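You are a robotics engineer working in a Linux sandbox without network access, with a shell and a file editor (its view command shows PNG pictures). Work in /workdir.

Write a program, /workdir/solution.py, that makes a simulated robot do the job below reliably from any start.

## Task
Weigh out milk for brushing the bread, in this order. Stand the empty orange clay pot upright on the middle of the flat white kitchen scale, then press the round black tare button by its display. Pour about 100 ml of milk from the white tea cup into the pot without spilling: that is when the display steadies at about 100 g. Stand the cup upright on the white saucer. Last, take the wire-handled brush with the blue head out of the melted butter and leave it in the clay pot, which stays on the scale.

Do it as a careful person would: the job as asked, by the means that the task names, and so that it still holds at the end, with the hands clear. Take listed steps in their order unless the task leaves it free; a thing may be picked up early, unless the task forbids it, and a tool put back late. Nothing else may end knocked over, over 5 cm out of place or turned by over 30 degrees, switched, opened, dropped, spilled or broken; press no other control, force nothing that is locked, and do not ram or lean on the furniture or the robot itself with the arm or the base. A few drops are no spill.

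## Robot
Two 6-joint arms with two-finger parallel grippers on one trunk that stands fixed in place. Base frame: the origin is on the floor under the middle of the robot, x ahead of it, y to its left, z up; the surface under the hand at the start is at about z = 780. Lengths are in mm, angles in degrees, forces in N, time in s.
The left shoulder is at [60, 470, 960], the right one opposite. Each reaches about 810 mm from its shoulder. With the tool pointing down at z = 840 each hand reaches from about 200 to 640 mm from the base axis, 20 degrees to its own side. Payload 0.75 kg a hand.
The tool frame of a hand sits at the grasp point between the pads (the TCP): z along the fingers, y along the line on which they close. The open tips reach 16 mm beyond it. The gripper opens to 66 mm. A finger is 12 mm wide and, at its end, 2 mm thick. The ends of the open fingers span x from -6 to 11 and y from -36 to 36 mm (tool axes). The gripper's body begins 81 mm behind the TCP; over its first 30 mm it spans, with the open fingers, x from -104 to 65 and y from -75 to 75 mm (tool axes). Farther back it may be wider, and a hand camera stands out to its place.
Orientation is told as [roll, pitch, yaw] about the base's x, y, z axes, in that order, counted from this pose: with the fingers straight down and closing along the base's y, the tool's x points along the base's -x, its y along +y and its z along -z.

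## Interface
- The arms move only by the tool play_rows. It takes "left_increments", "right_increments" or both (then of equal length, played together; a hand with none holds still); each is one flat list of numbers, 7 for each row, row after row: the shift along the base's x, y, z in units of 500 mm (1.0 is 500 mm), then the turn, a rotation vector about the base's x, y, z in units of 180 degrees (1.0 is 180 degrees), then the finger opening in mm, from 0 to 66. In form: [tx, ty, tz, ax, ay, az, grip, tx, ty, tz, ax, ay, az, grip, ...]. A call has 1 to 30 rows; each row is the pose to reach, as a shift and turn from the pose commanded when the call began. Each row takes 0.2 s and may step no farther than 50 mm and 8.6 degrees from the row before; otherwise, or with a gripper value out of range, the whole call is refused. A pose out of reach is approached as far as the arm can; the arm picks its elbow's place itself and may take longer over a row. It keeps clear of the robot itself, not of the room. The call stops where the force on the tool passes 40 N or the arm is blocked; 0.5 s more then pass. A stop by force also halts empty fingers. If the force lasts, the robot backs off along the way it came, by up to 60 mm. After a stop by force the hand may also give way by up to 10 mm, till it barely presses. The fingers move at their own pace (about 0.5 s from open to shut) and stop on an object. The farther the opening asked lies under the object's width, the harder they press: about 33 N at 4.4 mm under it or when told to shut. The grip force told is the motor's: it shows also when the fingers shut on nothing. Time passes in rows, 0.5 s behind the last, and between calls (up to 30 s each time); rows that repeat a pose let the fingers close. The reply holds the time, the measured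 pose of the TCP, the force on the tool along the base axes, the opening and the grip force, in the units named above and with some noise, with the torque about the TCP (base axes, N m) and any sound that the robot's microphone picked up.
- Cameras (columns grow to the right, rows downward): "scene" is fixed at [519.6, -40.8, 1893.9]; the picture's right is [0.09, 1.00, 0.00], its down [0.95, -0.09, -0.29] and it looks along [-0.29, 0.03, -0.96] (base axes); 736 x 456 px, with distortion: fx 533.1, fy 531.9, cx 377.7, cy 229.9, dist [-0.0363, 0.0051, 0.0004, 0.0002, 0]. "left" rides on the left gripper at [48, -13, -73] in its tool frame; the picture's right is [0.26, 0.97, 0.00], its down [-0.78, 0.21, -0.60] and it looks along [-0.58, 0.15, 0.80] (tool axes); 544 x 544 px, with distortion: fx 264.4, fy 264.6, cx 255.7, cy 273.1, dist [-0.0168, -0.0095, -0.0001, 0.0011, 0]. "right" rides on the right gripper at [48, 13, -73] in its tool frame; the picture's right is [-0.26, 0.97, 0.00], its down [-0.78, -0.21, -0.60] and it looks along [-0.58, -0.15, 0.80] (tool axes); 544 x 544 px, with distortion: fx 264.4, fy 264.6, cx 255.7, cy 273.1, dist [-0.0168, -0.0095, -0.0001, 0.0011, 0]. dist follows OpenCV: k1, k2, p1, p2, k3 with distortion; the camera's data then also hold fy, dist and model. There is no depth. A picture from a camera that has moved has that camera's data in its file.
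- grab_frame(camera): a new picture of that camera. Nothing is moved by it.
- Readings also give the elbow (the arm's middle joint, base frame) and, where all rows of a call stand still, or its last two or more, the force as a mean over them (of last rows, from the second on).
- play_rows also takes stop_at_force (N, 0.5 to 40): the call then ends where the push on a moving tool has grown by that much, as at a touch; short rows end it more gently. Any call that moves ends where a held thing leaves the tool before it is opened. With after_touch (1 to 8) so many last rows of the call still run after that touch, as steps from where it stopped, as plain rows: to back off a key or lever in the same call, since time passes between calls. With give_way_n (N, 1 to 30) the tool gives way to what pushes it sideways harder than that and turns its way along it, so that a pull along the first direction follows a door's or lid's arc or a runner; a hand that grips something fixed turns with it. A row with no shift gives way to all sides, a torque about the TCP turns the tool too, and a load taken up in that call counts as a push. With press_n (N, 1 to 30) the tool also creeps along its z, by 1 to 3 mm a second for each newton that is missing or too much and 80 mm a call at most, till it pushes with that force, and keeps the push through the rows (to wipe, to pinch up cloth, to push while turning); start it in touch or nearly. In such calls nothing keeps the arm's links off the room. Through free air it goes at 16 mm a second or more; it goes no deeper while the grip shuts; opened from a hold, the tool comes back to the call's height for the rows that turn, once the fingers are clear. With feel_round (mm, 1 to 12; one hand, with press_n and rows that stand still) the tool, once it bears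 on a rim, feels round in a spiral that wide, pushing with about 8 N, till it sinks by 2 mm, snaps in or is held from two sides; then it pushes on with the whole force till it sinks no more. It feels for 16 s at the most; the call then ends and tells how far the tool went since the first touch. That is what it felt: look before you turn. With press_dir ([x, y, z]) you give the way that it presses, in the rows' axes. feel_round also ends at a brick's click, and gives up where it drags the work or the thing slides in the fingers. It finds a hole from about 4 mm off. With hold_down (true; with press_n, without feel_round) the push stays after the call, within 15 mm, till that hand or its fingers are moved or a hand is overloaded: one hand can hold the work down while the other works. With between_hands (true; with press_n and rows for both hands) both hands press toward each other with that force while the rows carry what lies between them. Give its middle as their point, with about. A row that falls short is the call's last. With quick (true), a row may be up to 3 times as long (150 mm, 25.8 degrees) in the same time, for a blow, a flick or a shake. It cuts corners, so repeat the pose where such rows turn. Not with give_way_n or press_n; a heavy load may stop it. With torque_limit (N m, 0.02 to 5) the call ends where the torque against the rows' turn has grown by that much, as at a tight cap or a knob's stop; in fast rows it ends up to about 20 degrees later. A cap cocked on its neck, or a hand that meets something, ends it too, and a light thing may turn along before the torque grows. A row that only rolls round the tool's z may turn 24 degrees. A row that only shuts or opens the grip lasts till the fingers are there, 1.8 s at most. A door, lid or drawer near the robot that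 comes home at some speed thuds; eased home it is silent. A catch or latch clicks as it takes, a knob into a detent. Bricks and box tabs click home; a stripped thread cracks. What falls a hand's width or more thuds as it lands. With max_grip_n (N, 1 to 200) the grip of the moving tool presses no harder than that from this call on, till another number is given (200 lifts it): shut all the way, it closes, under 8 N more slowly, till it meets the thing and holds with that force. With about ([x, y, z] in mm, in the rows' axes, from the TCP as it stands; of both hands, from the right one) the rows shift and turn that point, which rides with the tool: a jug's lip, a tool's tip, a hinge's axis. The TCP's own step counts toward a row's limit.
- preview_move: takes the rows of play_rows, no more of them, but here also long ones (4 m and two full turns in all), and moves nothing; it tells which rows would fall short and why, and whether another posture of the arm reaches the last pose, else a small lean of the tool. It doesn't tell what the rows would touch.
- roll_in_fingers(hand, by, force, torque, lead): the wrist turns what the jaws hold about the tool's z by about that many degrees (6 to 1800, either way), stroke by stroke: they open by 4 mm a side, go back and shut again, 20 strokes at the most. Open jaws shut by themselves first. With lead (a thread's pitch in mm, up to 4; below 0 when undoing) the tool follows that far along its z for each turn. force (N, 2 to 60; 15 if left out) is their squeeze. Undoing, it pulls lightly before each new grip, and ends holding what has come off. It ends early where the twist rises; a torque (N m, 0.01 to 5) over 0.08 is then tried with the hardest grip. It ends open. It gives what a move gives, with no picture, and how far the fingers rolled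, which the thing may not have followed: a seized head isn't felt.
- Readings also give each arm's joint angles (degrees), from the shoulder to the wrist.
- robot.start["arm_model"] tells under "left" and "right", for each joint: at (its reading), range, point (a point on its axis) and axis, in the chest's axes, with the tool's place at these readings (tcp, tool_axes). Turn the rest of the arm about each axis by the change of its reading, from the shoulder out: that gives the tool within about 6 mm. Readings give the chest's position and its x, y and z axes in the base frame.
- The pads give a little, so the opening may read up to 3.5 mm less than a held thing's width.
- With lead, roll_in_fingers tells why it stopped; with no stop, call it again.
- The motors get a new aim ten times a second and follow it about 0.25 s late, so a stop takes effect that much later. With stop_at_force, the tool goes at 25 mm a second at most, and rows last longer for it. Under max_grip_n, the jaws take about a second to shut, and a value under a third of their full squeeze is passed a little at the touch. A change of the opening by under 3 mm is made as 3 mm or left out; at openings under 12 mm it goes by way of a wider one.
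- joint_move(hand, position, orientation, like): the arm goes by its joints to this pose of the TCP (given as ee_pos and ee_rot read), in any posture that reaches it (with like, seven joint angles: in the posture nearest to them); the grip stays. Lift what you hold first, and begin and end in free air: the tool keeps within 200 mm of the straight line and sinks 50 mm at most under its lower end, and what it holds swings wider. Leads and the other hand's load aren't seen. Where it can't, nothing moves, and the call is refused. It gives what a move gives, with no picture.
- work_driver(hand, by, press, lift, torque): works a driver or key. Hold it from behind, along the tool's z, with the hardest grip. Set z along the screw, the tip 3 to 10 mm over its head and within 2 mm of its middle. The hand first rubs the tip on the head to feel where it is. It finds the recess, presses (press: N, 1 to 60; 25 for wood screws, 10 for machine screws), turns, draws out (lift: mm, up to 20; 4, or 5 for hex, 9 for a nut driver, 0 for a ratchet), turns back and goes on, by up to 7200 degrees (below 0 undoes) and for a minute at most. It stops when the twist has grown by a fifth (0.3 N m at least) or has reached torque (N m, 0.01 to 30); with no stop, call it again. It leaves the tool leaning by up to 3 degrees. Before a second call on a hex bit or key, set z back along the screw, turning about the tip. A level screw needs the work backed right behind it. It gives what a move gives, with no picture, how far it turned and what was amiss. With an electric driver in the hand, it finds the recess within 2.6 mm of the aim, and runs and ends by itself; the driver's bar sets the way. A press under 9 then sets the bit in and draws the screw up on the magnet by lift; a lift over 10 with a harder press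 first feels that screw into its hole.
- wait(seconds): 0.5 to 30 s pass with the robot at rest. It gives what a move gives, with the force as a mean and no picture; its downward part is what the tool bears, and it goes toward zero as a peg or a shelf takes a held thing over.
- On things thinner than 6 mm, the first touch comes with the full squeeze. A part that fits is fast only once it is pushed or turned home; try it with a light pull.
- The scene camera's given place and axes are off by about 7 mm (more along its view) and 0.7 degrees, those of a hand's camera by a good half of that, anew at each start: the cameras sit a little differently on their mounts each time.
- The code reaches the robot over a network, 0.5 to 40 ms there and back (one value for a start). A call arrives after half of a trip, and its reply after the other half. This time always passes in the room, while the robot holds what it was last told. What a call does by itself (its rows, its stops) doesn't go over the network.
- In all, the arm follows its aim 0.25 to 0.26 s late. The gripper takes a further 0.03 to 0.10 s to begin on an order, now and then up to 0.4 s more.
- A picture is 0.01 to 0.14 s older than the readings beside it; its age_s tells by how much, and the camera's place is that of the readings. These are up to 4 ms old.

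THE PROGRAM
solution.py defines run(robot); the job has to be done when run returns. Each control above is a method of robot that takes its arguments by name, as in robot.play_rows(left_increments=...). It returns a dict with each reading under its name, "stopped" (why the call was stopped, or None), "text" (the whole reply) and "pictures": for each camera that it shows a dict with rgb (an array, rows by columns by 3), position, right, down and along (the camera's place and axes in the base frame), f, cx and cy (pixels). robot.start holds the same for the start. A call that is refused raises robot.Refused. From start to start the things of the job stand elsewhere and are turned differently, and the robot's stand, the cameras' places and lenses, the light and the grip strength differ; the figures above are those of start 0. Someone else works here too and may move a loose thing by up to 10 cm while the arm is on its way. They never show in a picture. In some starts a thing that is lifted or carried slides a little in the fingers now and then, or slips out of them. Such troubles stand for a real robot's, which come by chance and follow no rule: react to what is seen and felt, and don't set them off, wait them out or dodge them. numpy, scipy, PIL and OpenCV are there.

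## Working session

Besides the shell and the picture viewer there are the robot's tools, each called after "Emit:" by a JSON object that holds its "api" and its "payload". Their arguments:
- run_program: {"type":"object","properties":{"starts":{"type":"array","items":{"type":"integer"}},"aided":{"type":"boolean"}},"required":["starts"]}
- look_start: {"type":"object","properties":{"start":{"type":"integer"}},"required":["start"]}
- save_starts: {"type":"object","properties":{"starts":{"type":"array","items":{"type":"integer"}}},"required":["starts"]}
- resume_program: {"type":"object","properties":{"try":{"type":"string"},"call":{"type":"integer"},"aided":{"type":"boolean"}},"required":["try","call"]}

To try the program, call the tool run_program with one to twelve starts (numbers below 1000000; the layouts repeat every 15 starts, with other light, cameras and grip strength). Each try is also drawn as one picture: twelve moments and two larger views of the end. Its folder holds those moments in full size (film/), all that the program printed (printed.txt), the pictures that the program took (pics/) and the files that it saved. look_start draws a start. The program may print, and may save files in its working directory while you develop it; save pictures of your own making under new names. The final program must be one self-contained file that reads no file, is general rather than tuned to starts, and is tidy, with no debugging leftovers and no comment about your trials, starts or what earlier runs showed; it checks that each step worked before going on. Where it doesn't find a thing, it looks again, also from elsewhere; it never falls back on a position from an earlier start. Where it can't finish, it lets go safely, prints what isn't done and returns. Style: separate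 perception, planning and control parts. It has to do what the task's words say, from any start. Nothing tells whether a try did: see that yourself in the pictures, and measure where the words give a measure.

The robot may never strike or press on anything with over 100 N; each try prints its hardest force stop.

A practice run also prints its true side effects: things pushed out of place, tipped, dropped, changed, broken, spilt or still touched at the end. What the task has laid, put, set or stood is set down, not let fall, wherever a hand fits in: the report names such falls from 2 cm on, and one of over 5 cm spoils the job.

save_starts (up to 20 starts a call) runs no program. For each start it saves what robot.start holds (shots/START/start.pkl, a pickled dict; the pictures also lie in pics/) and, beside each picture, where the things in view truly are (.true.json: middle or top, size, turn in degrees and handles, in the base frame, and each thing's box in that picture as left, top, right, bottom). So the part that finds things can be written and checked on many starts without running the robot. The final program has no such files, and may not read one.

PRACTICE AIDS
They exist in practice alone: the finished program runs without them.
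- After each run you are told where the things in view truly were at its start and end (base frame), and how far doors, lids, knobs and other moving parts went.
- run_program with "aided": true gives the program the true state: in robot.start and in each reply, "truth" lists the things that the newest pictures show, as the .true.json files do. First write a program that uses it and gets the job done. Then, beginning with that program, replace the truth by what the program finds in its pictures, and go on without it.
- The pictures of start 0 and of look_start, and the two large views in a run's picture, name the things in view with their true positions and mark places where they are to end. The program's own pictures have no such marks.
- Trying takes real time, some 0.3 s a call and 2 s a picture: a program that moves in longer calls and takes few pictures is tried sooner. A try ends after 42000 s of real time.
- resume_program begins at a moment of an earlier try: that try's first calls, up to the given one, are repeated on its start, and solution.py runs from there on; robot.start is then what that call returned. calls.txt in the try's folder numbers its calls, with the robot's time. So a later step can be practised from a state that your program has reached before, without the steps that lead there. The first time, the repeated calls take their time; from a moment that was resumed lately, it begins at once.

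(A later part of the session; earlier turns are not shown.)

```bash
cd /workdir; ls; wc -l src/*.py dev/*.py; cat src/a_head.py src/b_geom.py
```

```text
dev
pics
runs
shots
solution.py
src
src_old
start0
view
    12 src/a_head.py
   144 src/b_geom.py
   371 src/c_perc.py
   155 src/d_plan.py
   195 src/e_ctrl.py
   275 src/f_job.py
    37 dev/cal0.py
    90 dev/cal1.py
    27 dev/cal2.py
    23 dev/d1.py
    18 dev/e1.py
    71 dev/e2.py
    81 dev/e3.py
    20 dev/e4.py
    29 dev/e5.py
    66 dev/e6.py
    15 dev/e7.py
    26 dev/ev.py
    22 dev/fr.py
    22 dev/fr2.py
    22 dev/fr3.py
    65 dev/g1.py
    23 dev/k1.py
    24 dev/k2.py
     4 dev/k3.py
    24 dev/kin.py
    12 dev/lag.py
    19 dev/lag2.py
    36 dev/lib.py
     1 dev/model.py
    20 dev/mont.py
    11 dev/p1.py
    22 dev/p2.py
    21 dev/p3.py
    22 dev/p4.py
    15 dev/p5.py
    25 dev/p6.py
     9 dev/p7.py
    26 dev/p8.py
    28 dev/p9.py
    22 dev/rec.py
     8 dev/s1.py
    17 dev/sl.py
    23 dev/t1.py
    39 dev/t2.py
    10 dev/t3.py
    24 dev/t4.py
    26 dev/t5.py
    70 dev/tail.py
    11 dev/v1.py
    13 dev/v2.py
    46 dev/xlib.py
  2437 total
"""Weigh out 100 g of milk into the clay pot and leave the basting brush in it.

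Parts: geometry, perception, planning, control and the job itself.
Lengths are in mm, angles in degrees, weights in g, times in s.
"""
from dataclasses import dataclass, replace
from itertools import product

import cv2
import numpy as np
from scipy import ndimage
from scipy.spatial.transform import Rotation

# =============================================================================
# Geometry
# =============================================================================

X, Y, Z = np.eye(3)


def turn(vector):
    """The rotation matrix of a rotation vector."""
    return Rotation.from_rotvec(vector, degrees=True).as_matrix()


def turn_of(matrix):
    """The rotation vector of a rotation matrix."""
    return Rotation.from_matrix(matrix).as_rotvec(degrees=True)


def squared_up(matrix):
    """The rotation matrix that is nearest to the given one."""
    return Rotation.from_matrix(matrix).as_matrix()


def heading(azimuth):
    """The level unit vector (or vectors) with this azimuth."""
    a = np.radians(azimuth)
    return np.stack([np.cos(a), np.sin(a), np.zeros_like(a)], axis=-1)


def azimuth_of(vector):
    return float(np.degrees(np.arctan2(vector[1], vector[0])))


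def wrap(angle):
    return (angle + 180.0) % 360.0 - 180.0


def unit(vector):
    return vector / (np.linalg.norm(vector, axis=-1, keepdims=True) + 1e-12)


def level_distance(a, b):
    return float(np.hypot(a[0] - b[0], a[1] - b[1]))


class Pose:
    """A rigid placement: position p and axes R (as columns)."""

    def __init__(self, p=(0.0, 0.0, 0.0), R=None):
        self.p = np.array(p, float)
        self.R = np.eye(3) if R is None else np.array(R, float)

    def __matmul__(self, other):
        return Pose(self.p + self.R @ other.p, self.R @ other.R)

    def __call__(self, points):
        return np.asarray(points, float) @ self.R.T + self.p

    def inverse(self):
        return Pose(-self.R.T @ self.p, self.R.T)

    def shifted(self, shift):
        return Pose(self.p + shift, self.R)

    def nudged(self, six):
        """Shifted by six[:3] and turned about its own origin by six[3:]."""
        return Pose(self.p + six[:3], turn(six[3:]) @ self.R)

    def toward(self, other, share):
        return self.nudged(share * self.gap_to(other))

    def gap_to(self, other):
        return np.r_[other.p - self.p, turn_of(other.R @ self.R.T)]

    @property
    def yaw(self):
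        return azimuth_of(self.R[:, 0])

    @property
    def lean(self):
        """The angle between its z axis and the vertical."""
        return float(np.degrees(np.arccos(np.clip(self.R[2, 2], -1.0, 1.0))))


def upright(p, yaw=0.0):
    return Pose(p, turn(yaw * Z))


FINGERS_DOWN = np.diag([-1.0, 1.0, -1.0])


def fingers_down(p, yaw=0.0):
    return Pose(p, turn(yaw * Z) @ FINGERS_DOWN)


class Linkage:
    """An arm's kinematics: swing, shoulder, elbow and a roll-pitch-roll wrist."""

    FLANGE = np.array([[0.0, 0.0, 1.0], [0.0, 1.0, 0.0], [-1.0, 0.0, 0.0]])

    def __init__(self, model, chest):
        points = np.array(model["point"]) + chest
        self.shoulder, elbow, wrist = points[1], points[3], points[5]
        upper = elbow - self.shoulder
        self.lengths = (np.linalg.norm(upper), np.linalg.norm(wrist - elbow),
                        np.linalg.norm(np.array(model["tcp"]) + chest - wrist))
        outward = heading(azimuth_of(wrist - self.shoulder))
        self.crank = np.degrees(np.arctan2(upper @ outward, upper[2])) - model["at"][1]
        self.limits = np.array(model["range"])[[0, 1, 3, 4, 5, 6]]

    def forearm_axes(self, q):
        return Rotation.from_euler("ZY", [q[0], q[1] + q[2] - 90.0], degrees=True).as_matrix()

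    def elbow(self, q):
        slope = np.radians(q[1] + self.crank)
        return self.shoulder + self.lengths[0] * (np.sin(slope) * heading(q[0]) + np.cos(slope) * Z)

    def pose(self, q):
        forearm = self.forearm_axes(q)
        R = forearm @ Rotation.from_euler("XYX", q[3:], degrees=True).as_matrix() @ self.FLANGE
        return Pose(self.elbow(q) + self.lengths[1] * forearm[:, 0] + self.lengths[2] * R[:, 2], R)

    def wrist(self, pose):
        return pose.p - self.lengths[2] * pose.R[:, 2]

    def joints(self, pose):
        """The elbow-up joint angles that come nearest to the pose."""
        upper, fore, _ = self.lengths
        arm = self.wrist(pose) - self.shoulder
        span = np.clip(np.linalg.norm(arm), 50.0, upper + fore - 0.1)
        rise = np.degrees(np.arctan2(arm[2], np.hypot(arm[0], arm[1])))
        at_shoulder = np.degrees(np.arccos((upper ** 2 + span ** 2 - fore ** 2) / (2 * upper * span)))
        at_wrist = np.degrees(np.arccos((fore ** 2 + span ** 2 - upper ** 2) / (2 * fore * span)))
        shoulder = 90.0 - rise - at_shoulder - self.crank
        q = [azimuth_of(arm), shoulder, 90.0 - rise + at_wrist - shoulder]
        hand = self.forearm_axes(q).T @ pose.R @ self.FLANGE.T
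        return np.r_[q, Rotation.from_matrix(hand).as_euler("XYX", degrees=True)]

    def margin(self, pose):
        """How far the arm is from a full stretch and from its joints' ends; it should be above 0."""
        q = self.joints(pose)
        spare = sum(self.lengths[:2]) - np.linalg.norm(self.wrist(pose) - self.shoulder)
        ends = np.minimum(q - self.limits[:, 0], self.limits[:, 1] - q).min()
        return float(min((spare - 25.0) / 2, ends - 8.0, q[4] - 12.0))
```

```bash
cd /workdir; cat src/c_perc.py
```

```text
# =============================================================================
# Perception
# =============================================================================

TABLE = 780.0

# Each cue maps a picture to a value that is high on one kind of surface.
CUES = {
    "white": lambda r, g, b: np.minimum(np.minimum(r, g), b),
    "dark": lambda r, g, b: 1.0 - r,
    "orange": lambda r, g, b: 1.5 * (r - b),
    "blue": lambda r, g, b: b - r,
}


class View:
    """A picture with its lens, its place, and the part that the fingers leave free."""

    def __init__(self, picture):
        self.rgb = cv2.GaussianBlur(picture["rgb"].astype(np.float32) / 255.0, (0, 0), 0.7)
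        self.focal = np.array([picture["f"], picture["fy"]])
        self.centre = np.array([picture["cx"], picture["cy"]])
        self.distortion = np.array(picture["dist"], float)
        axes = np.array([picture["right"], picture["down"], picture["along"]]).T
        self.pose = Pose(picture["position"], squared_up(axes))
        self.free = np.pad(np.ones(np.array(self.rgb.shape[:2]) - 4, np.uint8), 2)
        self.cues = {}

    def pixels(self, points):
        local = self.pose.inverse()(points)
        x, y = np.moveaxis(np.clip(local[..., :2] / np.maximum(local[..., 2:], 1e-3), -1.8, 1.8), -1, 0)
        k1, k2, p1, p2, k3 = self.distortion
        rr = np.minimum(x * x + y * y, 2.8)
        gain = 1 + rr * (k1 + rr * (k2 + rr * k3))
        bent = [x * gain + 2 * p1 * x * y + p2 * (rr + 2 * x * x),
                y * gain + 2 * p2 * x * y + p1 * (rr + 2 * y * y)]
        return np.stack(bent, axis=-1) * self.focal + self.centre

    def ray(self, pixel):
        bent = ((pixel - self.centre) / self.focal).reshape(1, 1, 2)
        return self.pose.R @ unit(np.append(cv2.undistortPoints(bent, np.eye(3), self.distortion), 1.0))

    def sample(self, cue, pixels):
        """The cue's value at the pixels, and whether each of them can be seen."""
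        if cue not in self.cues:
            self.cues[cue] = CUES[cue](*np.moveaxis(self.rgb, -1, 0))
        at = [pixels[..., 1], pixels[..., 0]]
        return (ndimage.map_coordinates(self.cues[cue], at, order=1, mode="nearest"),
                ndimage.map_coordinates(self.free, at, order=0) > 0)


# --- The hand's own fingers ---------------------------------------------------

def fingertips(width, side):
    """The two fingertip corners that the hand's camera sees, the nearer first, in the tool frame."""
    return np.array([[6.0, -side * width / 2, 16.0], [6.0, side * width / 2, 16.0]])


def finger_wedges(side):
    """For each finger, the two directions in the picture between which it runs from its tip."""
    return 90.0 + side * np.array([[93.0, 15.0], [-70.0, 5.0]])


def hide_fingers(view, tips, side):
    for apex, (first, last) in zip(view.pixels(tips), finger_wedges(side)):
        wedge = np.vstack([apex, apex + 1000 * heading(np.linspace(first, last, 4))[:, :2]])
        corners = [wedge.round().astype(np.int32)]
        cv2.fillPoly(view.free, corners, 0)
        cv2.polylines(view.free, corners, True, 0, 16)


def camera_place(view, tips, side):
    """Where the camera truly is, from its dark fingertips seen against white; or None."""
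    patch = grid(np.zeros(3), (40, 40, 0), 1.0)[:, :2].reshape(81, 81, 2)
    normal, moment = np.zeros((3, 3)), np.zeros(3)
    for tip, wedge in zip(tips, finger_wedges(side)):
        pixels = view.pixels(tip) + patch
        value, _ = view.sample("white", pixels)
        low, high = np.percentile(value, [2, 80])
        labels, count = ndimage.label(value < 0.6 * low + 0.4 * high)
        if high - low < 0.2 or count == 0:
            return None
        finger = pixels[labels == 1 + np.bincount(labels.ravel())[1:].argmax()]
        apex = finger[np.argsort(finger @ heading(wedge.mean())[:2])[:4]].mean(axis=0)
        across = np.eye(3) - np.outer(view.ray(apex), view.ray(apex))
        normal, moment = normal + across, moment + across @ tip
    place = np.linalg.solve(normal, moment)
    return place if np.linalg.norm(place - view.pose.p) < 16.0 else None


# --- What the things look like ------------------------------------------------

@dataclass
class Edge:
    """Points of an outline, level in a thing's frame, with the directions in which a cue falls."""
    cue: str
    points: np.ndarray
    outward: np.ndarray


def circle(cue, radius, count, centre=(0.0, 0.0, 0.0), sign=1.0):
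    rays = heading(np.arange(count) * 360.0 / count)
    return Edge(cue, centre + radius * rays, sign * rays)


def lines(cue, ends, step, z=0.0):
    """Straight edges, each given by its two ends; the cue is high on their left."""
    points, outward = [], []
    for a, b in np.dstack([ends, np.full((len(ends), 2), z)]):
        count = max(int(np.linalg.norm(b - a) / step), 1)
        points += [a + (b - a) * (k + 0.5) / count for k in range(count)]
        outward += [np.cross(unit(b - a), Z)] * count
    return Edge(cue, np.array(points), np.array(outward))


def rectangle(cue, centre, half, cut, step):
    """The edge of a rectangle, without the last `cut` mm at each corner."""
    a, b = half
    sides = np.array([[(a, cut - b), (a, b - cut)], [(a - cut, b), (cut - a, b)]])
    return lines(cue, np.vstack([sides, -sides]) + centre[:2], step, centre[2])


def wire(cue, half_way, thickness, step):
    """Both sides of a wire that runs along the corners and back along their mirror image."""
    corners = np.vstack([half_way, np.array(half_way)[-2::-1] * (1, -1)])
    middle = lines(cue, np.stack([corners[:-1], corners[1:]], axis=1), step)
    outward = np.vstack([middle.outward, -middle.outward])
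    return Edge(cue, np.tile(middle.points, (2, 1)) + thickness / 2 * outward, outward)


def attitudes(yaws, slopes=(0.0,)):
    return np.array([turn(yaw * Z) @ turn(-slope * Y) for yaw, slope in product(yaws, slopes)])


@dataclass
class Thing:
    """What a thing looks like, about an origin that is `height` above the surface under it."""
    name: str
    height: float
    edges: list
    colour: tuple           # a cue, its least value, and the radii round the origin that have it
    grain: float            # the step of the coarse search
    turns: np.ndarray       # the attitudes in which it may be found
    play: tuple             # how far a coarse attitude may be off, about each axis


POT_RADIUS, CUP_RADIUS = 60.3, 44.2
PAN = np.array([0.0, 18.0, 0.0])
BUTTON = np.array([54.8, -86.0, 2.7])
DISPLAY, DISPLAY_HALF = np.array([0.0, -86.0, 2.3]), (29.9, 11.9)
ROUND = (attitudes([0.0]), (0.7, 0.7, 0.01))

POT = Thing("pot", 62.0, [circle("orange", POT_RADIUS, 60)], ("orange", 0.4, [52.0, 56.0]), 4.0, *ROUND)
CUP = Thing("cup", 84.5, [circle("white", CUP_RADIUS, 60)], ("white", 0.35, [20.0, 36.0]), 3.0, *ROUND)
SAUCER = Thing("saucer", 12.0, [circle("white", 70.3, 60)], ("white", 0.45, [25.0, 58.0]), 4.0, *ROUND)
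HANDLE = Thing("cup's handle", CUP.height,
               [lines("white", [[(54, -4.5), (74, -4.5)], [(74, 4.5), (54, 4.5)]], 2.0, z=-35.0)],
               CUP.colour, 4.0, attitudes(range(0, 360, 3)), ROUND[1])
CONTROLS = [rectangle("dark", DISPLAY, DISPLAY_HALF, 2.0, 6.0), circle("dark", 9.0, 12, BUTTON)]
SCALE = Thing("scale", 17.5, [rectangle("white", np.zeros(3), (85.0, 110.0), 20.0, 9.0), *CONTROLS],
              ("white", 0.4, [40.0, 72.0]), 6.0, attitudes(range(0, 360, 6)), (0.7, 0.7, 8.0))
PANEL = Thing("scale's display", SCALE.height,
              [lines("white", [[(-85, -30), (-85, -90)], [(-65, -110), (65, -110)], [(85, -90), (85, -50)]], 7.0),
               *CONTROLS], SCALE.colour, 4.5, SCALE.turns, (2.5, 2.5, 2.5))
BRUSH = Thing("brush", 27.0,
              [lines("blue", [[(-12, -17), (12, -17)], [(14.5, -15), (14.5, 15)], [(12, 17), (-12, 17)]], 2.5),
               wire("white", [(18, 5), (93.5, 4.2), (100.5, 8), (108.5, 7.5), (113.5, 0)], 2.6, 5.0)],
              ("blue", 0.15, [6.0, 12.0]), 2.5, attitudes(range(0, 360, 3), range(0, 49, 12)), (5.0, 6.0, 4.0))
CLOSE_UPS = {
    "pot": replace(POT, edges=[circle("orange", POT_RADIUS, 150)], grain=2.0),
    "cup": replace(CUP, edges=[circle("white", 43.4, 90), circle("white", 40.4, 90, sign=-1.0)], grain=1.5),
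    "brush": replace(BRUSH, grain=1.5),
}


# --- Finding them ---------------------------------------------------------------

def grid(centre, half, step):
    axes = [np.arange(-(h // s), h // s + 1) * s for h, s in zip(half, np.broadcast_to(step, 3))]
    return centre + np.stack(np.meshgrid(*axes), axis=-1).reshape(-1, 3)


def has_colour(view, thing, places):
    cue, least, radii = thing.colour
    points = np.vstack([circle(cue, radius, 7).points for radius in radii])
    value, free = view.sample(cue, view.pixels(places[:, None] + points))
    return (((value > least) & free).sum(axis=1) >= 0.8 * free.sum(axis=1)) & (free.mean(axis=1) > 0.2)


def likeness(view, thing, places, turns):
    """For each place with its attitude, how much the picture looks like the thing there, up to 1."""
    total = seen = 0.0
    for edge in thing.edges:
        sides = np.stack([edge.points + s * thing.grain * edge.outward for s in (-0.8, 0.8)])
        points = places[:, None, None] + sides @ turns.transpose(0, 2, 1)[:, None]
        value, free = view.sample(edge.cue, view.pixels(points))
        free = free.all(axis=1)
        total = total + (np.tanh((value[:, 0] - value[:, 1]) / 0.12) * free).sum(axis=1)
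        seen = seen + free.sum(axis=1)
    return total / (0.7 * seen + 0.3 * sum(len(edge.points) for edge in thing.edges))


def likely_poses(view, thing, places, turns, count=3):
    """The best few matches among the places with their attitudes that differ from one another."""
    scores = [score for k in range(0, len(places), 1000)
              for score in likeness(view, thing, places[k:k + 1000], turns[k:k + 1000])]
    best = []
    for k in np.argsort(scores)[::-1][:200]:
        pose = Pose(places[k], turns[k])
        if len(best) < count and all(np.abs(pose.gap_to(other)).max() > 3 * thing.grain for other in best):
            best.append(pose)
    return best


def trace(view, edge, pose, reach):
    """Looks across the edge, up to `reach` mm away, for where the picture has it."""
    pixels = view.pixels(pose(edge.points))
    along = unit(view.pixels(pose(edge.points + np.cross(Z, edge.outward))) - pixels)
    out = view.pixels(pose(edge.points + edge.outward)) - pixels
    across = out - along * (out * along).sum(axis=1, keepdims=True)
    span = np.maximum(reach * np.linalg.norm(across, axis=1), 2.0)[:, None]
    across, shares = unit(across), np.linspace(-1.0, 1.0, 33)
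    probes = pixels[:, None] + (span * shares)[..., None] * across[:, None]
    inner, free = view.sample(edge.cue, probes - across[:, None])
    outer, _ = view.sample(edge.cue, probes + across[:, None])
    fall = inner - outer
    peaks = np.pad((fall[:, 1:-1] >= fall[:, :-2]) & (fall[:, 1:-1] > fall[:, 2:]), ((0, 0), (1, 1)))
    merit = peaks * (fall > 0.035) * np.sqrt(np.abs(fall)) * np.exp(-shares ** 2)
    best, rows = merit.argmax(axis=1), np.arange(len(pixels))
    seen = free[:, 16]
    return probes[rows, best], across, seen, seen & free[rows, best] & (merit[rows, best] > 0)


@dataclass
class Sighting:
    pose: Pose
    match: float            # the share of the visible outline that the picture confirms
    visible: float          # the share of the outline that is in view


def fit(view, thing, guess, doubt, pivot=None):
    """Fits the outline to the picture; doubt is how far each shift and turn of the pivot may be off."""
    guess = Pose(guess.p, squared_up(guess.R))
    pivot = pivot or guess
    local = pivot.inverse() @ guess
    points = np.vstack([edge.points for edge in thing.edges])
    stiffness, change = np.diag(1.0 / np.array(doubt) ** 2), np.zeros(6)

    def pose(six):
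        return pivot @ Pose().nudged(six) @ local

    for reach in np.array([2.0, 1.4, 1.0, 0.6, 0.4]) * thing.grain:
        traces = [trace(view, edge, pose(change), reach) for edge in thing.edges]
        hits, across, seen, found = (np.concatenate(part) for part in zip(*traces))

        def miss(six):
            return ((view.pixels(pose(six)(points)) - hits) * across).sum(axis=1)

        for _ in range(3):
            misses = miss(change)
            slope = np.array([miss(change + 0.01 * step) - misses for step in np.eye(6)]).T / 0.01
            spread = max(1.5 * np.median(np.abs(misses[found])), 0.4) if found.any() else 1.0
            weighted = slope.T * (found / (spread ** 2 + misses ** 2))
            change -= np.linalg.solve(weighted @ slope + stiffness, weighted @ misses + stiffness @ change)
    tolerance = 1.0 + 0.5 * view.focal[0] / np.linalg.norm(guess(points) - view.pose.p, axis=1)
    confirmed = found & (np.abs(miss(change)) < tolerance)
    return Sighting(pose(change), confirmed.sum() / max(seen.sum(), 1), seen.mean())


def best_fit(view, thing, places, turns, doubt, pivot=None):
    """The pose of the thing near one of the places with their attitudes, or None if it isn't there."""
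    fits = [fit(view, thing, pose, doubt, pivot) for pose in likely_poses(view, thing, places, turns)]
    fits = [one for one in fits if one.match > 0.6 and one.match * one.visible > 0.15]
    return max(fits, key=lambda one: one.match * (0.5 + one.visible)).pose if fits else None


def search(view, thing, centre, half, turns=None, play=None):
    """Looks for the thing in a box, at the places that have its colour."""
    turns = thing.turns if turns is None else turns
    places = grid(centre, half, (thing.grain, thing.grain, 10.0))
    places = places[has_colour(view, thing, places)]
    return best_fit(view, thing, np.repeat(places, len(turns), axis=0), np.tile(turns, (len(places), 1, 1)),
                    (30.0, 30.0, 6.0 + half[2] / 3, *(play or thing.play)))


def track(view, thing, pose, reach=16.0, play=None):
    """Looks for the thing close to where it is thought to be."""
    places = grid(pose.p, (reach, reach, 10.0), (thing.grain / 1.5, thing.grain / 1.5, 5.0))
    found = best_fit(view, thing, places, np.tile(pose.R, (len(places), 1, 1)),
                     (10.0, 10.0, 6.0, *(play or thing.play)))
    return found if found and np.abs(found.p - pose.p).max() < reach + 6.0 else None


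def track_held(view, thing, tool, pose):
    """Looks for a thing that may have slid or swung between the fingers, which hide most of it."""
    local, thing = tool.inverse() @ pose, CLOSE_UPS[thing.name]
    poses = [tool @ Pose([x, 0.0, z], turn(swing * Y)) @ local
             for x, z, swing in product(range(-9, 10, 3), range(-6, 22, 3), range(-18, 19, 3))]
    likely = likely_poses(view, thing, np.array([p.p for p in poses]), np.array([p.R for p in poses]), 5)
    best = max((fit(view, thing, guess, (4.0, 1.5, 4.0, 3.0, 4.0, 3.0), tool) for guess in likely),
               key=lambda one: one.match * one.visible)
    return best.pose if best.match * best.visible > 0.15 else None


def with_handle(view, cup):
    """The cup's pose with x toward its handle, or None if the handle can't be made out."""
    scores = likeness(view, HANDLE, np.tile(cup.p, (len(HANDLE.turns), 1)), HANDLE.turns)
    return Pose(cup.p, HANDLE.turns[scores.argmax()]) if scores.max() > 0.6 else None


# --- Reading the display ----------------------------------------------------------

# The pen strokes of the display's type, in hundredths of its size.
STROKES = {
    "0": "24,4 16,9 11,22 11,49 16,61 28,65 39,61 44,49 44,23 39,9 30,4 24,4",
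    "1": "12,56 30,65 30,6 | 11,5 48,5",
    "2": "11,55 18,63 32,64 41,60 44,49 40,39 16,18 9,5 46,6",
    "3": "11,55 19,63 34,64 43,57 42,44 26,34 43,28 46,15 38,5 18,5 9,15",
    "4": "40,4 40,64 31,61 6,20 50,19",
    "5": "43,64 13,64 12,35 31,41 43,35 46,18 38,6 20,5 10,14",
    "6": "43,58 35,64 20,63 11,49 12,18 19,6 32,4 43,9 46,24 42,36 32,39 10,33",
    "7": "10,64 46,64 29,31 24,20 22,4",
    "8": "21,34 11,50 15,62 30,65 43,59 43,44 22,34 10,26 12,9 28,3 43,8 47,23 34,38",
    "9": "12,12 22,4 37,7 45,23 44,53 37,62 25,65 14,60 10,48 13,34 22,29 41,33",
    "g": "47,48 46,-7 38,-15 23,-16 13,-10 | 47,43 25,48 14,45 10,28 14,9 23,5 47,11",
    "-": "9,26 24,26",
}
ADVANCES = {"g": 61.1, "-": 33.3, " ": 27.8, **dict.fromkeys("0123456789", 55.6)}


class DisplayReader:
    """Reads the scale by comparing its display with a drawing of every weight."""

    WEIGHTS = np.arange(-9, 600)
    SPOTS = grid(np.zeros(3), (28.0, 10.0, 0.0), 1.0)

    def __init__(self):
        ink = np.array([self.drawn(f"{weight} g") for weight in self.WEIGHTS])
        x, y, _ = (self.SPOTS / np.append(DISPLAY_HALF, 1.0)).T
        self.shading = np.linalg.qr(np.c_[x ** 0, x, y, x * x, x ** 30, y ** 16])[0]
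        self.drawings = [self.contrast(ndimage.gaussian_filter(ink, (0, 0.6 * blur, blur)).reshape(len(ink), -1))
                         for blur in (0.7, 1.1, 1.6)]

    @staticmethod
    def drawn(text):
        """The ink of the text at each spot. The pen is a quarter wider than high."""
        length = sum(ADVANCES[letter] for letter in text)
        size = min(0.215, 51.4 / length)
        canvas, start = np.zeros((21 * 10, 57 * 8), np.uint8), -length / 2
        for letter in text:
            for stroke in STROKES[letter].split("|") if letter in STROKES else ():
                corners = np.array([corner.split(",") for corner in stroke.split()], float) + (start, -24.0)
                corners = (corners * size + (28.5, 10.5)) * (8, 10) - 0.5
                cv2.polylines(canvas, [corners.round().astype(np.int32)], False, 255, round(100 * size))
            start += ADVANCES[letter]
        return cv2.resize(canvas, (57, 21), interpolation=cv2.INTER_AREA).astype(float)

    def contrast(self, patches):
        return unit(patches - patches @ self.shading @ self.shading.T)

    def read(self, view, scale):
        """The weight shown, or None if it isn't clear."""
        shifts = grid(DISPLAY, (1.5, 1.0, 0.0), 0.5)
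        patches, free = view.sample("dark", view.pixels(scale(shifts[:, None] + self.SPOTS)))
        patches = self.contrast(patches)
        scores = np.max([(drawings @ patches.T).max(axis=1) for drawings in self.drawings], axis=0)
        second, best = np.sort(scores)[-2:]
        clear = free.all() and best > 0.85 and 1.0 - second > 1.15 * (1.0 - best)
        return int(self.WEIGHTS[scores.argmax()]) if clear else None
```

```bash
cd /workdir; cat src/d_plan.py src/e_ctrl.py
```

```text
# =============================================================================
# Planning
# =============================================================================

TARGET = 100.0
STAND_EDGE = 185.0          # the robot's own stand reaches this far ahead
GAPE = 44.0                 # how far the fingers open to take a thing
LIP = np.array([43.0, 0.0, 0.0])
POT_DEPTH, BRUSH_TIP = 53.0, np.array([-33.5, 0.0, 0.0])
SAFE_TILT, FULL_TILT = 36.0, 88.0

# The tool's pose in the frame of the thing that it holds. The cup's x points to where it pours.
POT_HOLD = fingers_down([0.0, 56.0, -15.0])
CUP_HOLD = Pose([0.0, 41.0, -16.0], turn(10.0 * Y) @ np.diag([1.0, -1.0, -1.0]))
BRUSH_HOLD = np.array([80.0, 0.0, 0.0])


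class Unable(Exception):
    """The job can't go on."""


def choose(hand, options, poses_of, what):
    """Of the (cost, option) pairs, the cheapest option whose tool poses are well within reach."""
    def merit(cost, option):
        poses = poses_of(option)
        off_stand = min(pose([0.0, s * GAPE / 2, 0.0])[0] - STAND_EDGE - 15.0 + 2 * max(pose.p[2] - 870.0, 0.0)
                        for pose in poses for s in (-1, 1))
        margin = min(off_stand, *map(hand.margin, poses))
        return min(margin, 12.0) - cost - 100.0 * (margin < -6.0)

    score, option = max(((merit(*pair), pair[1]) for pair in options), key=lambda item: item[0])
    if score < -100.0:
        raise Unable(f"{what} is out of reach")
    return option


def park_pose(side):
    """Out of the way, and out of the scene camera's view of the work."""
    return fingers_down([250.0, side * 560.0, 1020.0], side * 10.0)


def work_area(side):
    """The middle and the half size of the part of the table that an arm serves."""
    return np.array([390.0, side * 270.0, TABLE]), np.array([190.0, 370.0, 0.0])


def aim_pose(hand, target, ray, distance, swing=0.0, slant=0.0):
    """The camera sees the target along the ray (tool axes); the tool leans out as far as reach needs."""
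    azimuth = azimuth_of(target - hand.shoulder)
    turns = [turn(azimuth * Z) @ turn(-lean * Y) @ turn(hand.side * (15.0 + swing) * Z) @ FINGERS_DOWN
             for lean in np.arange(slant, 41.0, 5.0)]
    poses = [Pose(target - R @ (distance * unit(ray) + hand.camera.p), R) for R in turns]
    return max(poses, key=lambda pose: min(hand.margin(pose), 10.0))


def look_poses(hand, target, distance):
    """Poses from which the camera sees the target clear of the fingers, from different sides."""
    ray = np.array([-0.15, 0.04 * hand.side, 1.0])
    return [aim_pose(hand, target, ray, distance + more, swing, slant)
            for more, swing, slant in ((0.0, 0.0, 0.0), (20.0, -30.0, 20.0), (50.0, 30.0, 10.0))]


def fingertip_poses(hand, scale):
    """Poses from which the camera sees the fingertips against the white scale."""
    ray = fingertips(0.0, hand.side)[0] - hand.camera.p
    return [aim_pose(hand, scale(PAN / 2), ray, 175.0, swing) for swing in (0.0, -30.0, 30.0)]


def watch_way(scale):
    """The left hand's way to where it sees the display from under the pouring arm."""
    watch = Pose(scale(DISPLAY) + (-117.0, 46.0, 88.0), turn([-17.8, -31.8, 46.7]) @ FINGERS_DOWN)
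    return [fingers_down(scale.p + (-100.0, 300.0, 200.0), 10.0), watch.shifted([-20.0, 120.0, 50.0]), watch]


def with_hover(tool):
    return [tool, tool.shifted(70.0 * Z)]


def pot_grasp(hand, pot):
    """The pot's pose and the hold on it: a pinch of its wall, on the side that brings the scale in reach."""
    best = azimuth_of(hand.shoulder - hand.scale.p) - 90.0
    options = [(0.05 * abs(off), upright(pot.p, best + off)) for off in range(-120, 121, 5)]
    return choose(hand, options, lambda pose: with_hover(pose @ POT_HOLD), "the pot"), POT_HOLD


def cup_grasp(hand, cup):
    """A pinch of the cup's wall that keeps the handle away from the fingers and from the lip."""
    options = [(0.05 * abs(off - 200), upright(cup.p, cup.yaw - off)) for off in range(150, 301, 5)]
    return choose(hand, options, lambda pose: with_hover(pose @ CUP_HOLD), "the cup"), CUP_HOLD


def brush_grasp(hand, brush):
    """A pinch across the wires from above, with the fingertips clear of the table."""
    point = brush(BRUSH_HOLD)
    point[2] = max(point[2], TABLE + 16.0)
    options = [(0.4 * lean, fingers_down(point, brush.yaw) @ Pose(R=turn(-lean * Y))) for lean in range(0, 31, 5)]
    return brush, brush.inverse() @ choose(hand, options, with_hover, "the brush")


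def standing_pose(hand, point):
    """The pose in which the held thing stands upright with its origin at the point."""
    options = [(0.04 * abs(off), upright(point, hand.load_pose.yaw + off)) for off in range(-180, 180, 5)]
    return choose(hand, options, lambda pose: with_hover(pose @ hand.hold), f"the {hand.load.name}'s place")


def resting_brush(hand, pot):
    """The pose in which the held brush has its tip on the pot's floor and its handle just over the rim."""
    def resting(yaw, slope, roll):
        tip = pot.p - (POT_DEPTH - 5.0) * Z - 20.0 * heading(yaw)
        return upright(tip, yaw) @ Pose(R=turn(roll * X) @ turn(-slope * Y)) @ Pose(-BRUSH_TIP)

    options = [(0.02 * abs(off) + 0.5 * (slope - 36) + 0.4 * abs(roll), resting(hand.load_pose.yaw + off, slope, roll))
               for off, slope, roll in product(range(-180, 180, 10), (36, 44), (-20, -10, 0, 10, 20))]
    return choose(hand, options, lambda pose: with_hover(pose @ hand.hold), "the pot")


def level_way(hand, start, end):
    """The held thing's poses from start to end, turning about the vertical the way that the wrist allows."""
    def way(swing):
        level = Pose(end.p, turn(-swing * Z) @ end.R)
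        return [start.toward(level, share).nudged(np.r_[0, 0, 0, 0, 0, share * swing])
                for share in np.linspace(0.0, 1.0, 3 + int(abs(swing) / 8))[1:]]

    swing = wrap(end.yaw - start.yaw)
    ways = [way(swing), way(swing - np.copysign(360.0, swing))]
    return max(ways, key=lambda poses: min(-3.0, *(hand.roll_margin(pose @ hand.hold) - 10.0 for pose in poses)))


class PourPath:
    """The cup's poses for a pour: its lip stays over the pot's middle, and its body clears the rim."""

    def __init__(self, pot, azimuth):
        self.pot, self.azimuth = pot, azimuth

    def tilted(self, tilt):
        angle = np.radians(tilt)
        height = 16.0 + min(85.0 * np.cos(angle), 47.0 / np.tan(angle)) + 1.5 * max(tilt - 58.0, 0.0)
        lip = self.pot.p + height * Z - 8.0 * heading(self.azimuth)
        return upright(lip, self.azimuth) @ Pose(R=turn(tilt * Y)) @ Pose(-LIP)

    def way_in(self):
        """From upright beside the pot to a tilt at which nothing runs out yet."""
        ahead = heading(self.azimuth)
        return [upright(self.pot.p + 106.0 * Z + 100.0 * ahead, self.azimuth),
                self.tilted(30.0).shifted(60.0 * ahead), self.tilted(SAFE_TILT)]


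def plan_pour(hand, pot):
    """Pours toward the shoulder, so that the tilt brings the wrist nearer."""
    best = azimuth_of(hand.shoulder - pot.p) + 18.0
    options = [(0.5 * abs(off), PourPath(pot, best + off)) for off in range(-15, 16, 3)]
    return choose(hand, options, lambda path: [pose @ hand.hold for pose in
                                               (*path.way_in(), path.tilted(60.0), path.tilted(75.0))], "the pot")

# =============================================================================
# Control
# =============================================================================

ROW_TIME = 0.2
OPEN, SHUT = 66.0, 0.0
# How far each joint's command runs ahead before friction lets the joint follow.
JOINT_SLACK = np.array([0.07, 0.55, 0.2, 0.1, 0.12, 0.1])


class Halted(Exception):
    """A move ended early: by force, by a block, or because the load left the fingers."""


class Lost(Exception):
    """The fingers no longer hold the thing."""


class Body:
    """The robot, with its newest readings."""

    def __init__(self, robot):
        self.robot, self.reading = robot, robot.start

    def call(self, name, **arguments):
        self.reading = getattr(self.robot, name)(**arguments)

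    def picture(self, camera):
        return self.robot.grab_frame(camera=camera)["pictures"][camera]


class Arm:
    """Moves one arm to poses as its motors read them."""

    def __init__(self, body, name):
        self.body, self.name = body, name
        self.linkage = Linkage(body.robot.start["arm_model"][name], np.array(body.reading["chest position"]))
        self.grip = float(np.clip(self.width, SHUT, OPEN))
        self.slack = np.zeros(6)

    @property
    def pose(self):
        angles = self.body.reading[self.name + "_ee_rot"]
        R = Rotation.from_euler("xyz", angles, degrees=True).as_matrix() @ FINGERS_DOWN
        return Pose(self.body.reading[self.name + "_ee_pos"], R)

    @property
    def width(self):
        return self.body.reading[self.name + "_grip_width"]

    def play(self, steps, **options):
        """Plays rows given as shifts and turns from the present command."""
        rows = np.c_[np.array(steps) / [500, 500, 500, 180, 180, 180], np.full(len(steps), self.grip)]
        self.body.call("play_rows", **{self.name + "_increments": rows.ravel().tolist()}, **options)
        if self.body.reading["stopped"]:
            self.slack = np.zeros(6)
            raise Halted(self.body.reading["stopped"])

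    def follow(self, poses, **options):
        """Goes through the poses, one a row, taking up the joints' slack on the way."""
        link = self.linkage
        anchor = link.joints(self.pose)
        command = link.pose(anchor + self.slack)
        aim, steps = self.slack.copy(), []
        for pose in poses:
            q = link.joints(pose)
            moved = np.abs(q - anchor) > 0.08
            aim[moved] = (JOINT_SLACK * np.sign(q - anchor))[moved]
            anchor[moved] = q[moved]
            self.slack = self.slack + np.clip(aim - self.slack, -JOINT_SLACK * 0.7, JOINT_SLACK * 0.7)
            offset = link.pose(q).gap_to(link.pose(q + self.slack))
            steps.append(command.gap_to(pose.nudged(offset)))
        self.play(steps, **options)

    def between(self, start, end, share):
        """A pose on the straight way; a wide turn goes the way round that the wrist allows."""
        pose = start.toward(end, share)
        a, b = self.linkage.joints(start), self.linkage.joints(end)
        if np.abs(a - b).max() > 90.0:
            pose.R = self.linkage.pose(a + share * (b - a)).R
        return pose

    def move(self, *goals, speed=140.0, turn_speed=28.0, **options):
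        """Goes through the goals, starting and ending softly."""
        poses = [self.pose, *goals]
        times = [0.0]
        for a, b in zip(poses, poses[1:]):
            angle = 2 * np.linalg.norm(a.gap_to(self.between(a, b, 0.5))[3:])
            times.append(times[-1] + max(np.linalg.norm(b.p - a.p) / speed, angle / turn_speed, 0.01))

        def at(time):
            k = min(np.searchsorted(times, time, side="right"), len(goals))
            return self.between(poses[k - 1], poses[k], (time - times[k - 1]) / (times[k] - times[k - 1]))

        legs = int(np.ceil(times[-1] / (25 * ROW_TIME)))
        rows = int(np.ceil(times[-1] / legs / ROW_TIME)) + 3
        pace = np.minimum(np.minimum(np.arange(1, rows + 1), np.arange(rows, 0, -1)), 4)
        shares = np.r_[np.cumsum(pace) / pace.sum(), 1.0]
        for leg in range(legs):
            self.follow([at((leg + s) / legs * times[-1]) for s in shares], **options)

        self.grip = float(opening)
        self.play(np.zeros((4, 6)))


class Hand:
    """An arm with its camera and its load, corrected by what it has measured of itself."""

    def __init__(self, body, name):
        self.body, self.name, self.side = body, name, 1 if name == "left" else -1
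        self.arm = Arm(body, name)
        self.shoulder = self.arm.linkage.shoulder
        self.camera = self.arm.pose.inverse() @ View(body.robot.start["pictures"][name]).pose
        self.bias, self.level = np.eye(3), 0.0      # how the tool is turned and raised against its reading
        self.scale = None                           # the scale's pose as this hand finds it
        self.load = self.hold = None                # the held thing, and the tool's pose in its frame

    @property
    def pose(self):
        return Pose(self.arm.pose.p + self.level * Z, self.bias @ self.arm.pose.R)

    @property
    def load_pose(self):
        return self.pose @ self.hold.inverse()

    @property
    def tips(self):
        return self.pose(fingertips(self.arm.width, self.side))

    def as_read(self, pose):
        return Pose(pose.p - self.level * Z, self.bias.T @ pose.R)

    def margin(self, pose):
        return self.arm.linkage.margin(self.as_read(pose))

    def roll_margin(self, pose):
        linkage = self.arm.linkage
        return linkage.limits[5, 1] - abs(linkage.joints(self.as_read(pose))[5])

    def view(self, whole=False):
        """A new picture; the fingers are masked unless the whole of it is asked for."""
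        view = View(self.body.picture(self.name))
        view.pose = self.pose @ self.camera
        if not whole:
            hide_fingers(view, self.tips, self.side)
        return view

    def feel_load(self):
        if self.load and self.arm.width < 1.0:
            name, self.load = self.load.name, None
            raise Lost(f"the {name} slipped out of the fingers")

    def go(self, *goals, speed=170.0, turn_speed=32.0):
        """Moves through free air. The joints' friction can pass for a push, so a stop is tried again."""
        goals = list(goals)
        for attempt in range(3):
            try:
                self.arm.move(*map(self.as_read, goals), speed=speed / (1 + attempt), turn_speed=turn_speed)
                return self.feel_load()
            except Halted:
                self.feel_load()
                goals = goals[np.argmin([np.linalg.norm(self.pose.gap_to(goal)) for goal in goals]):]
        raise Unable(f"the {self.name} arm is blocked")

    def settle(self, goal, speed=170.0):
        """Goes to the goal and corrects what the soft joints left short."""
        self.go(goal, speed=speed)
        for _ in range(3):
            gap = self.pose.gap_to(goal)
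            if np.linalg.norm(gap[:3]) > 1.5 or np.linalg.norm(gap[3:]) > 1.0:
                self.go(goal, speed=60.0)

    def touch(self, goal, force):
        """Creeps toward the goal and tells whether it met something on the way."""
        try:
            self.arm.move(self.as_read(goal), speed=15.0, stop_at_force=force)
        except Halted:
            return True
        return False

    def carry(self, *poses, speed=80.0, turn_speed=22.0):
        """Takes the held thing through these poses."""
        self.go(*(pose @ self.hold for pose in poses), speed=speed, turn_speed=turn_speed)

    def rise(self, height):
        """Goes straight up to this height, unless it is higher."""
        if self.pose.p[2] < height - 5.0:
            self.go(self.pose.shifted((height - self.pose.p[2]) * Z), speed=110.0)

    def release(self):
        self.load = None
        self.arm.set_grip(GAPE)
        self.rise(self.pose.p[2] + 75.0)
```

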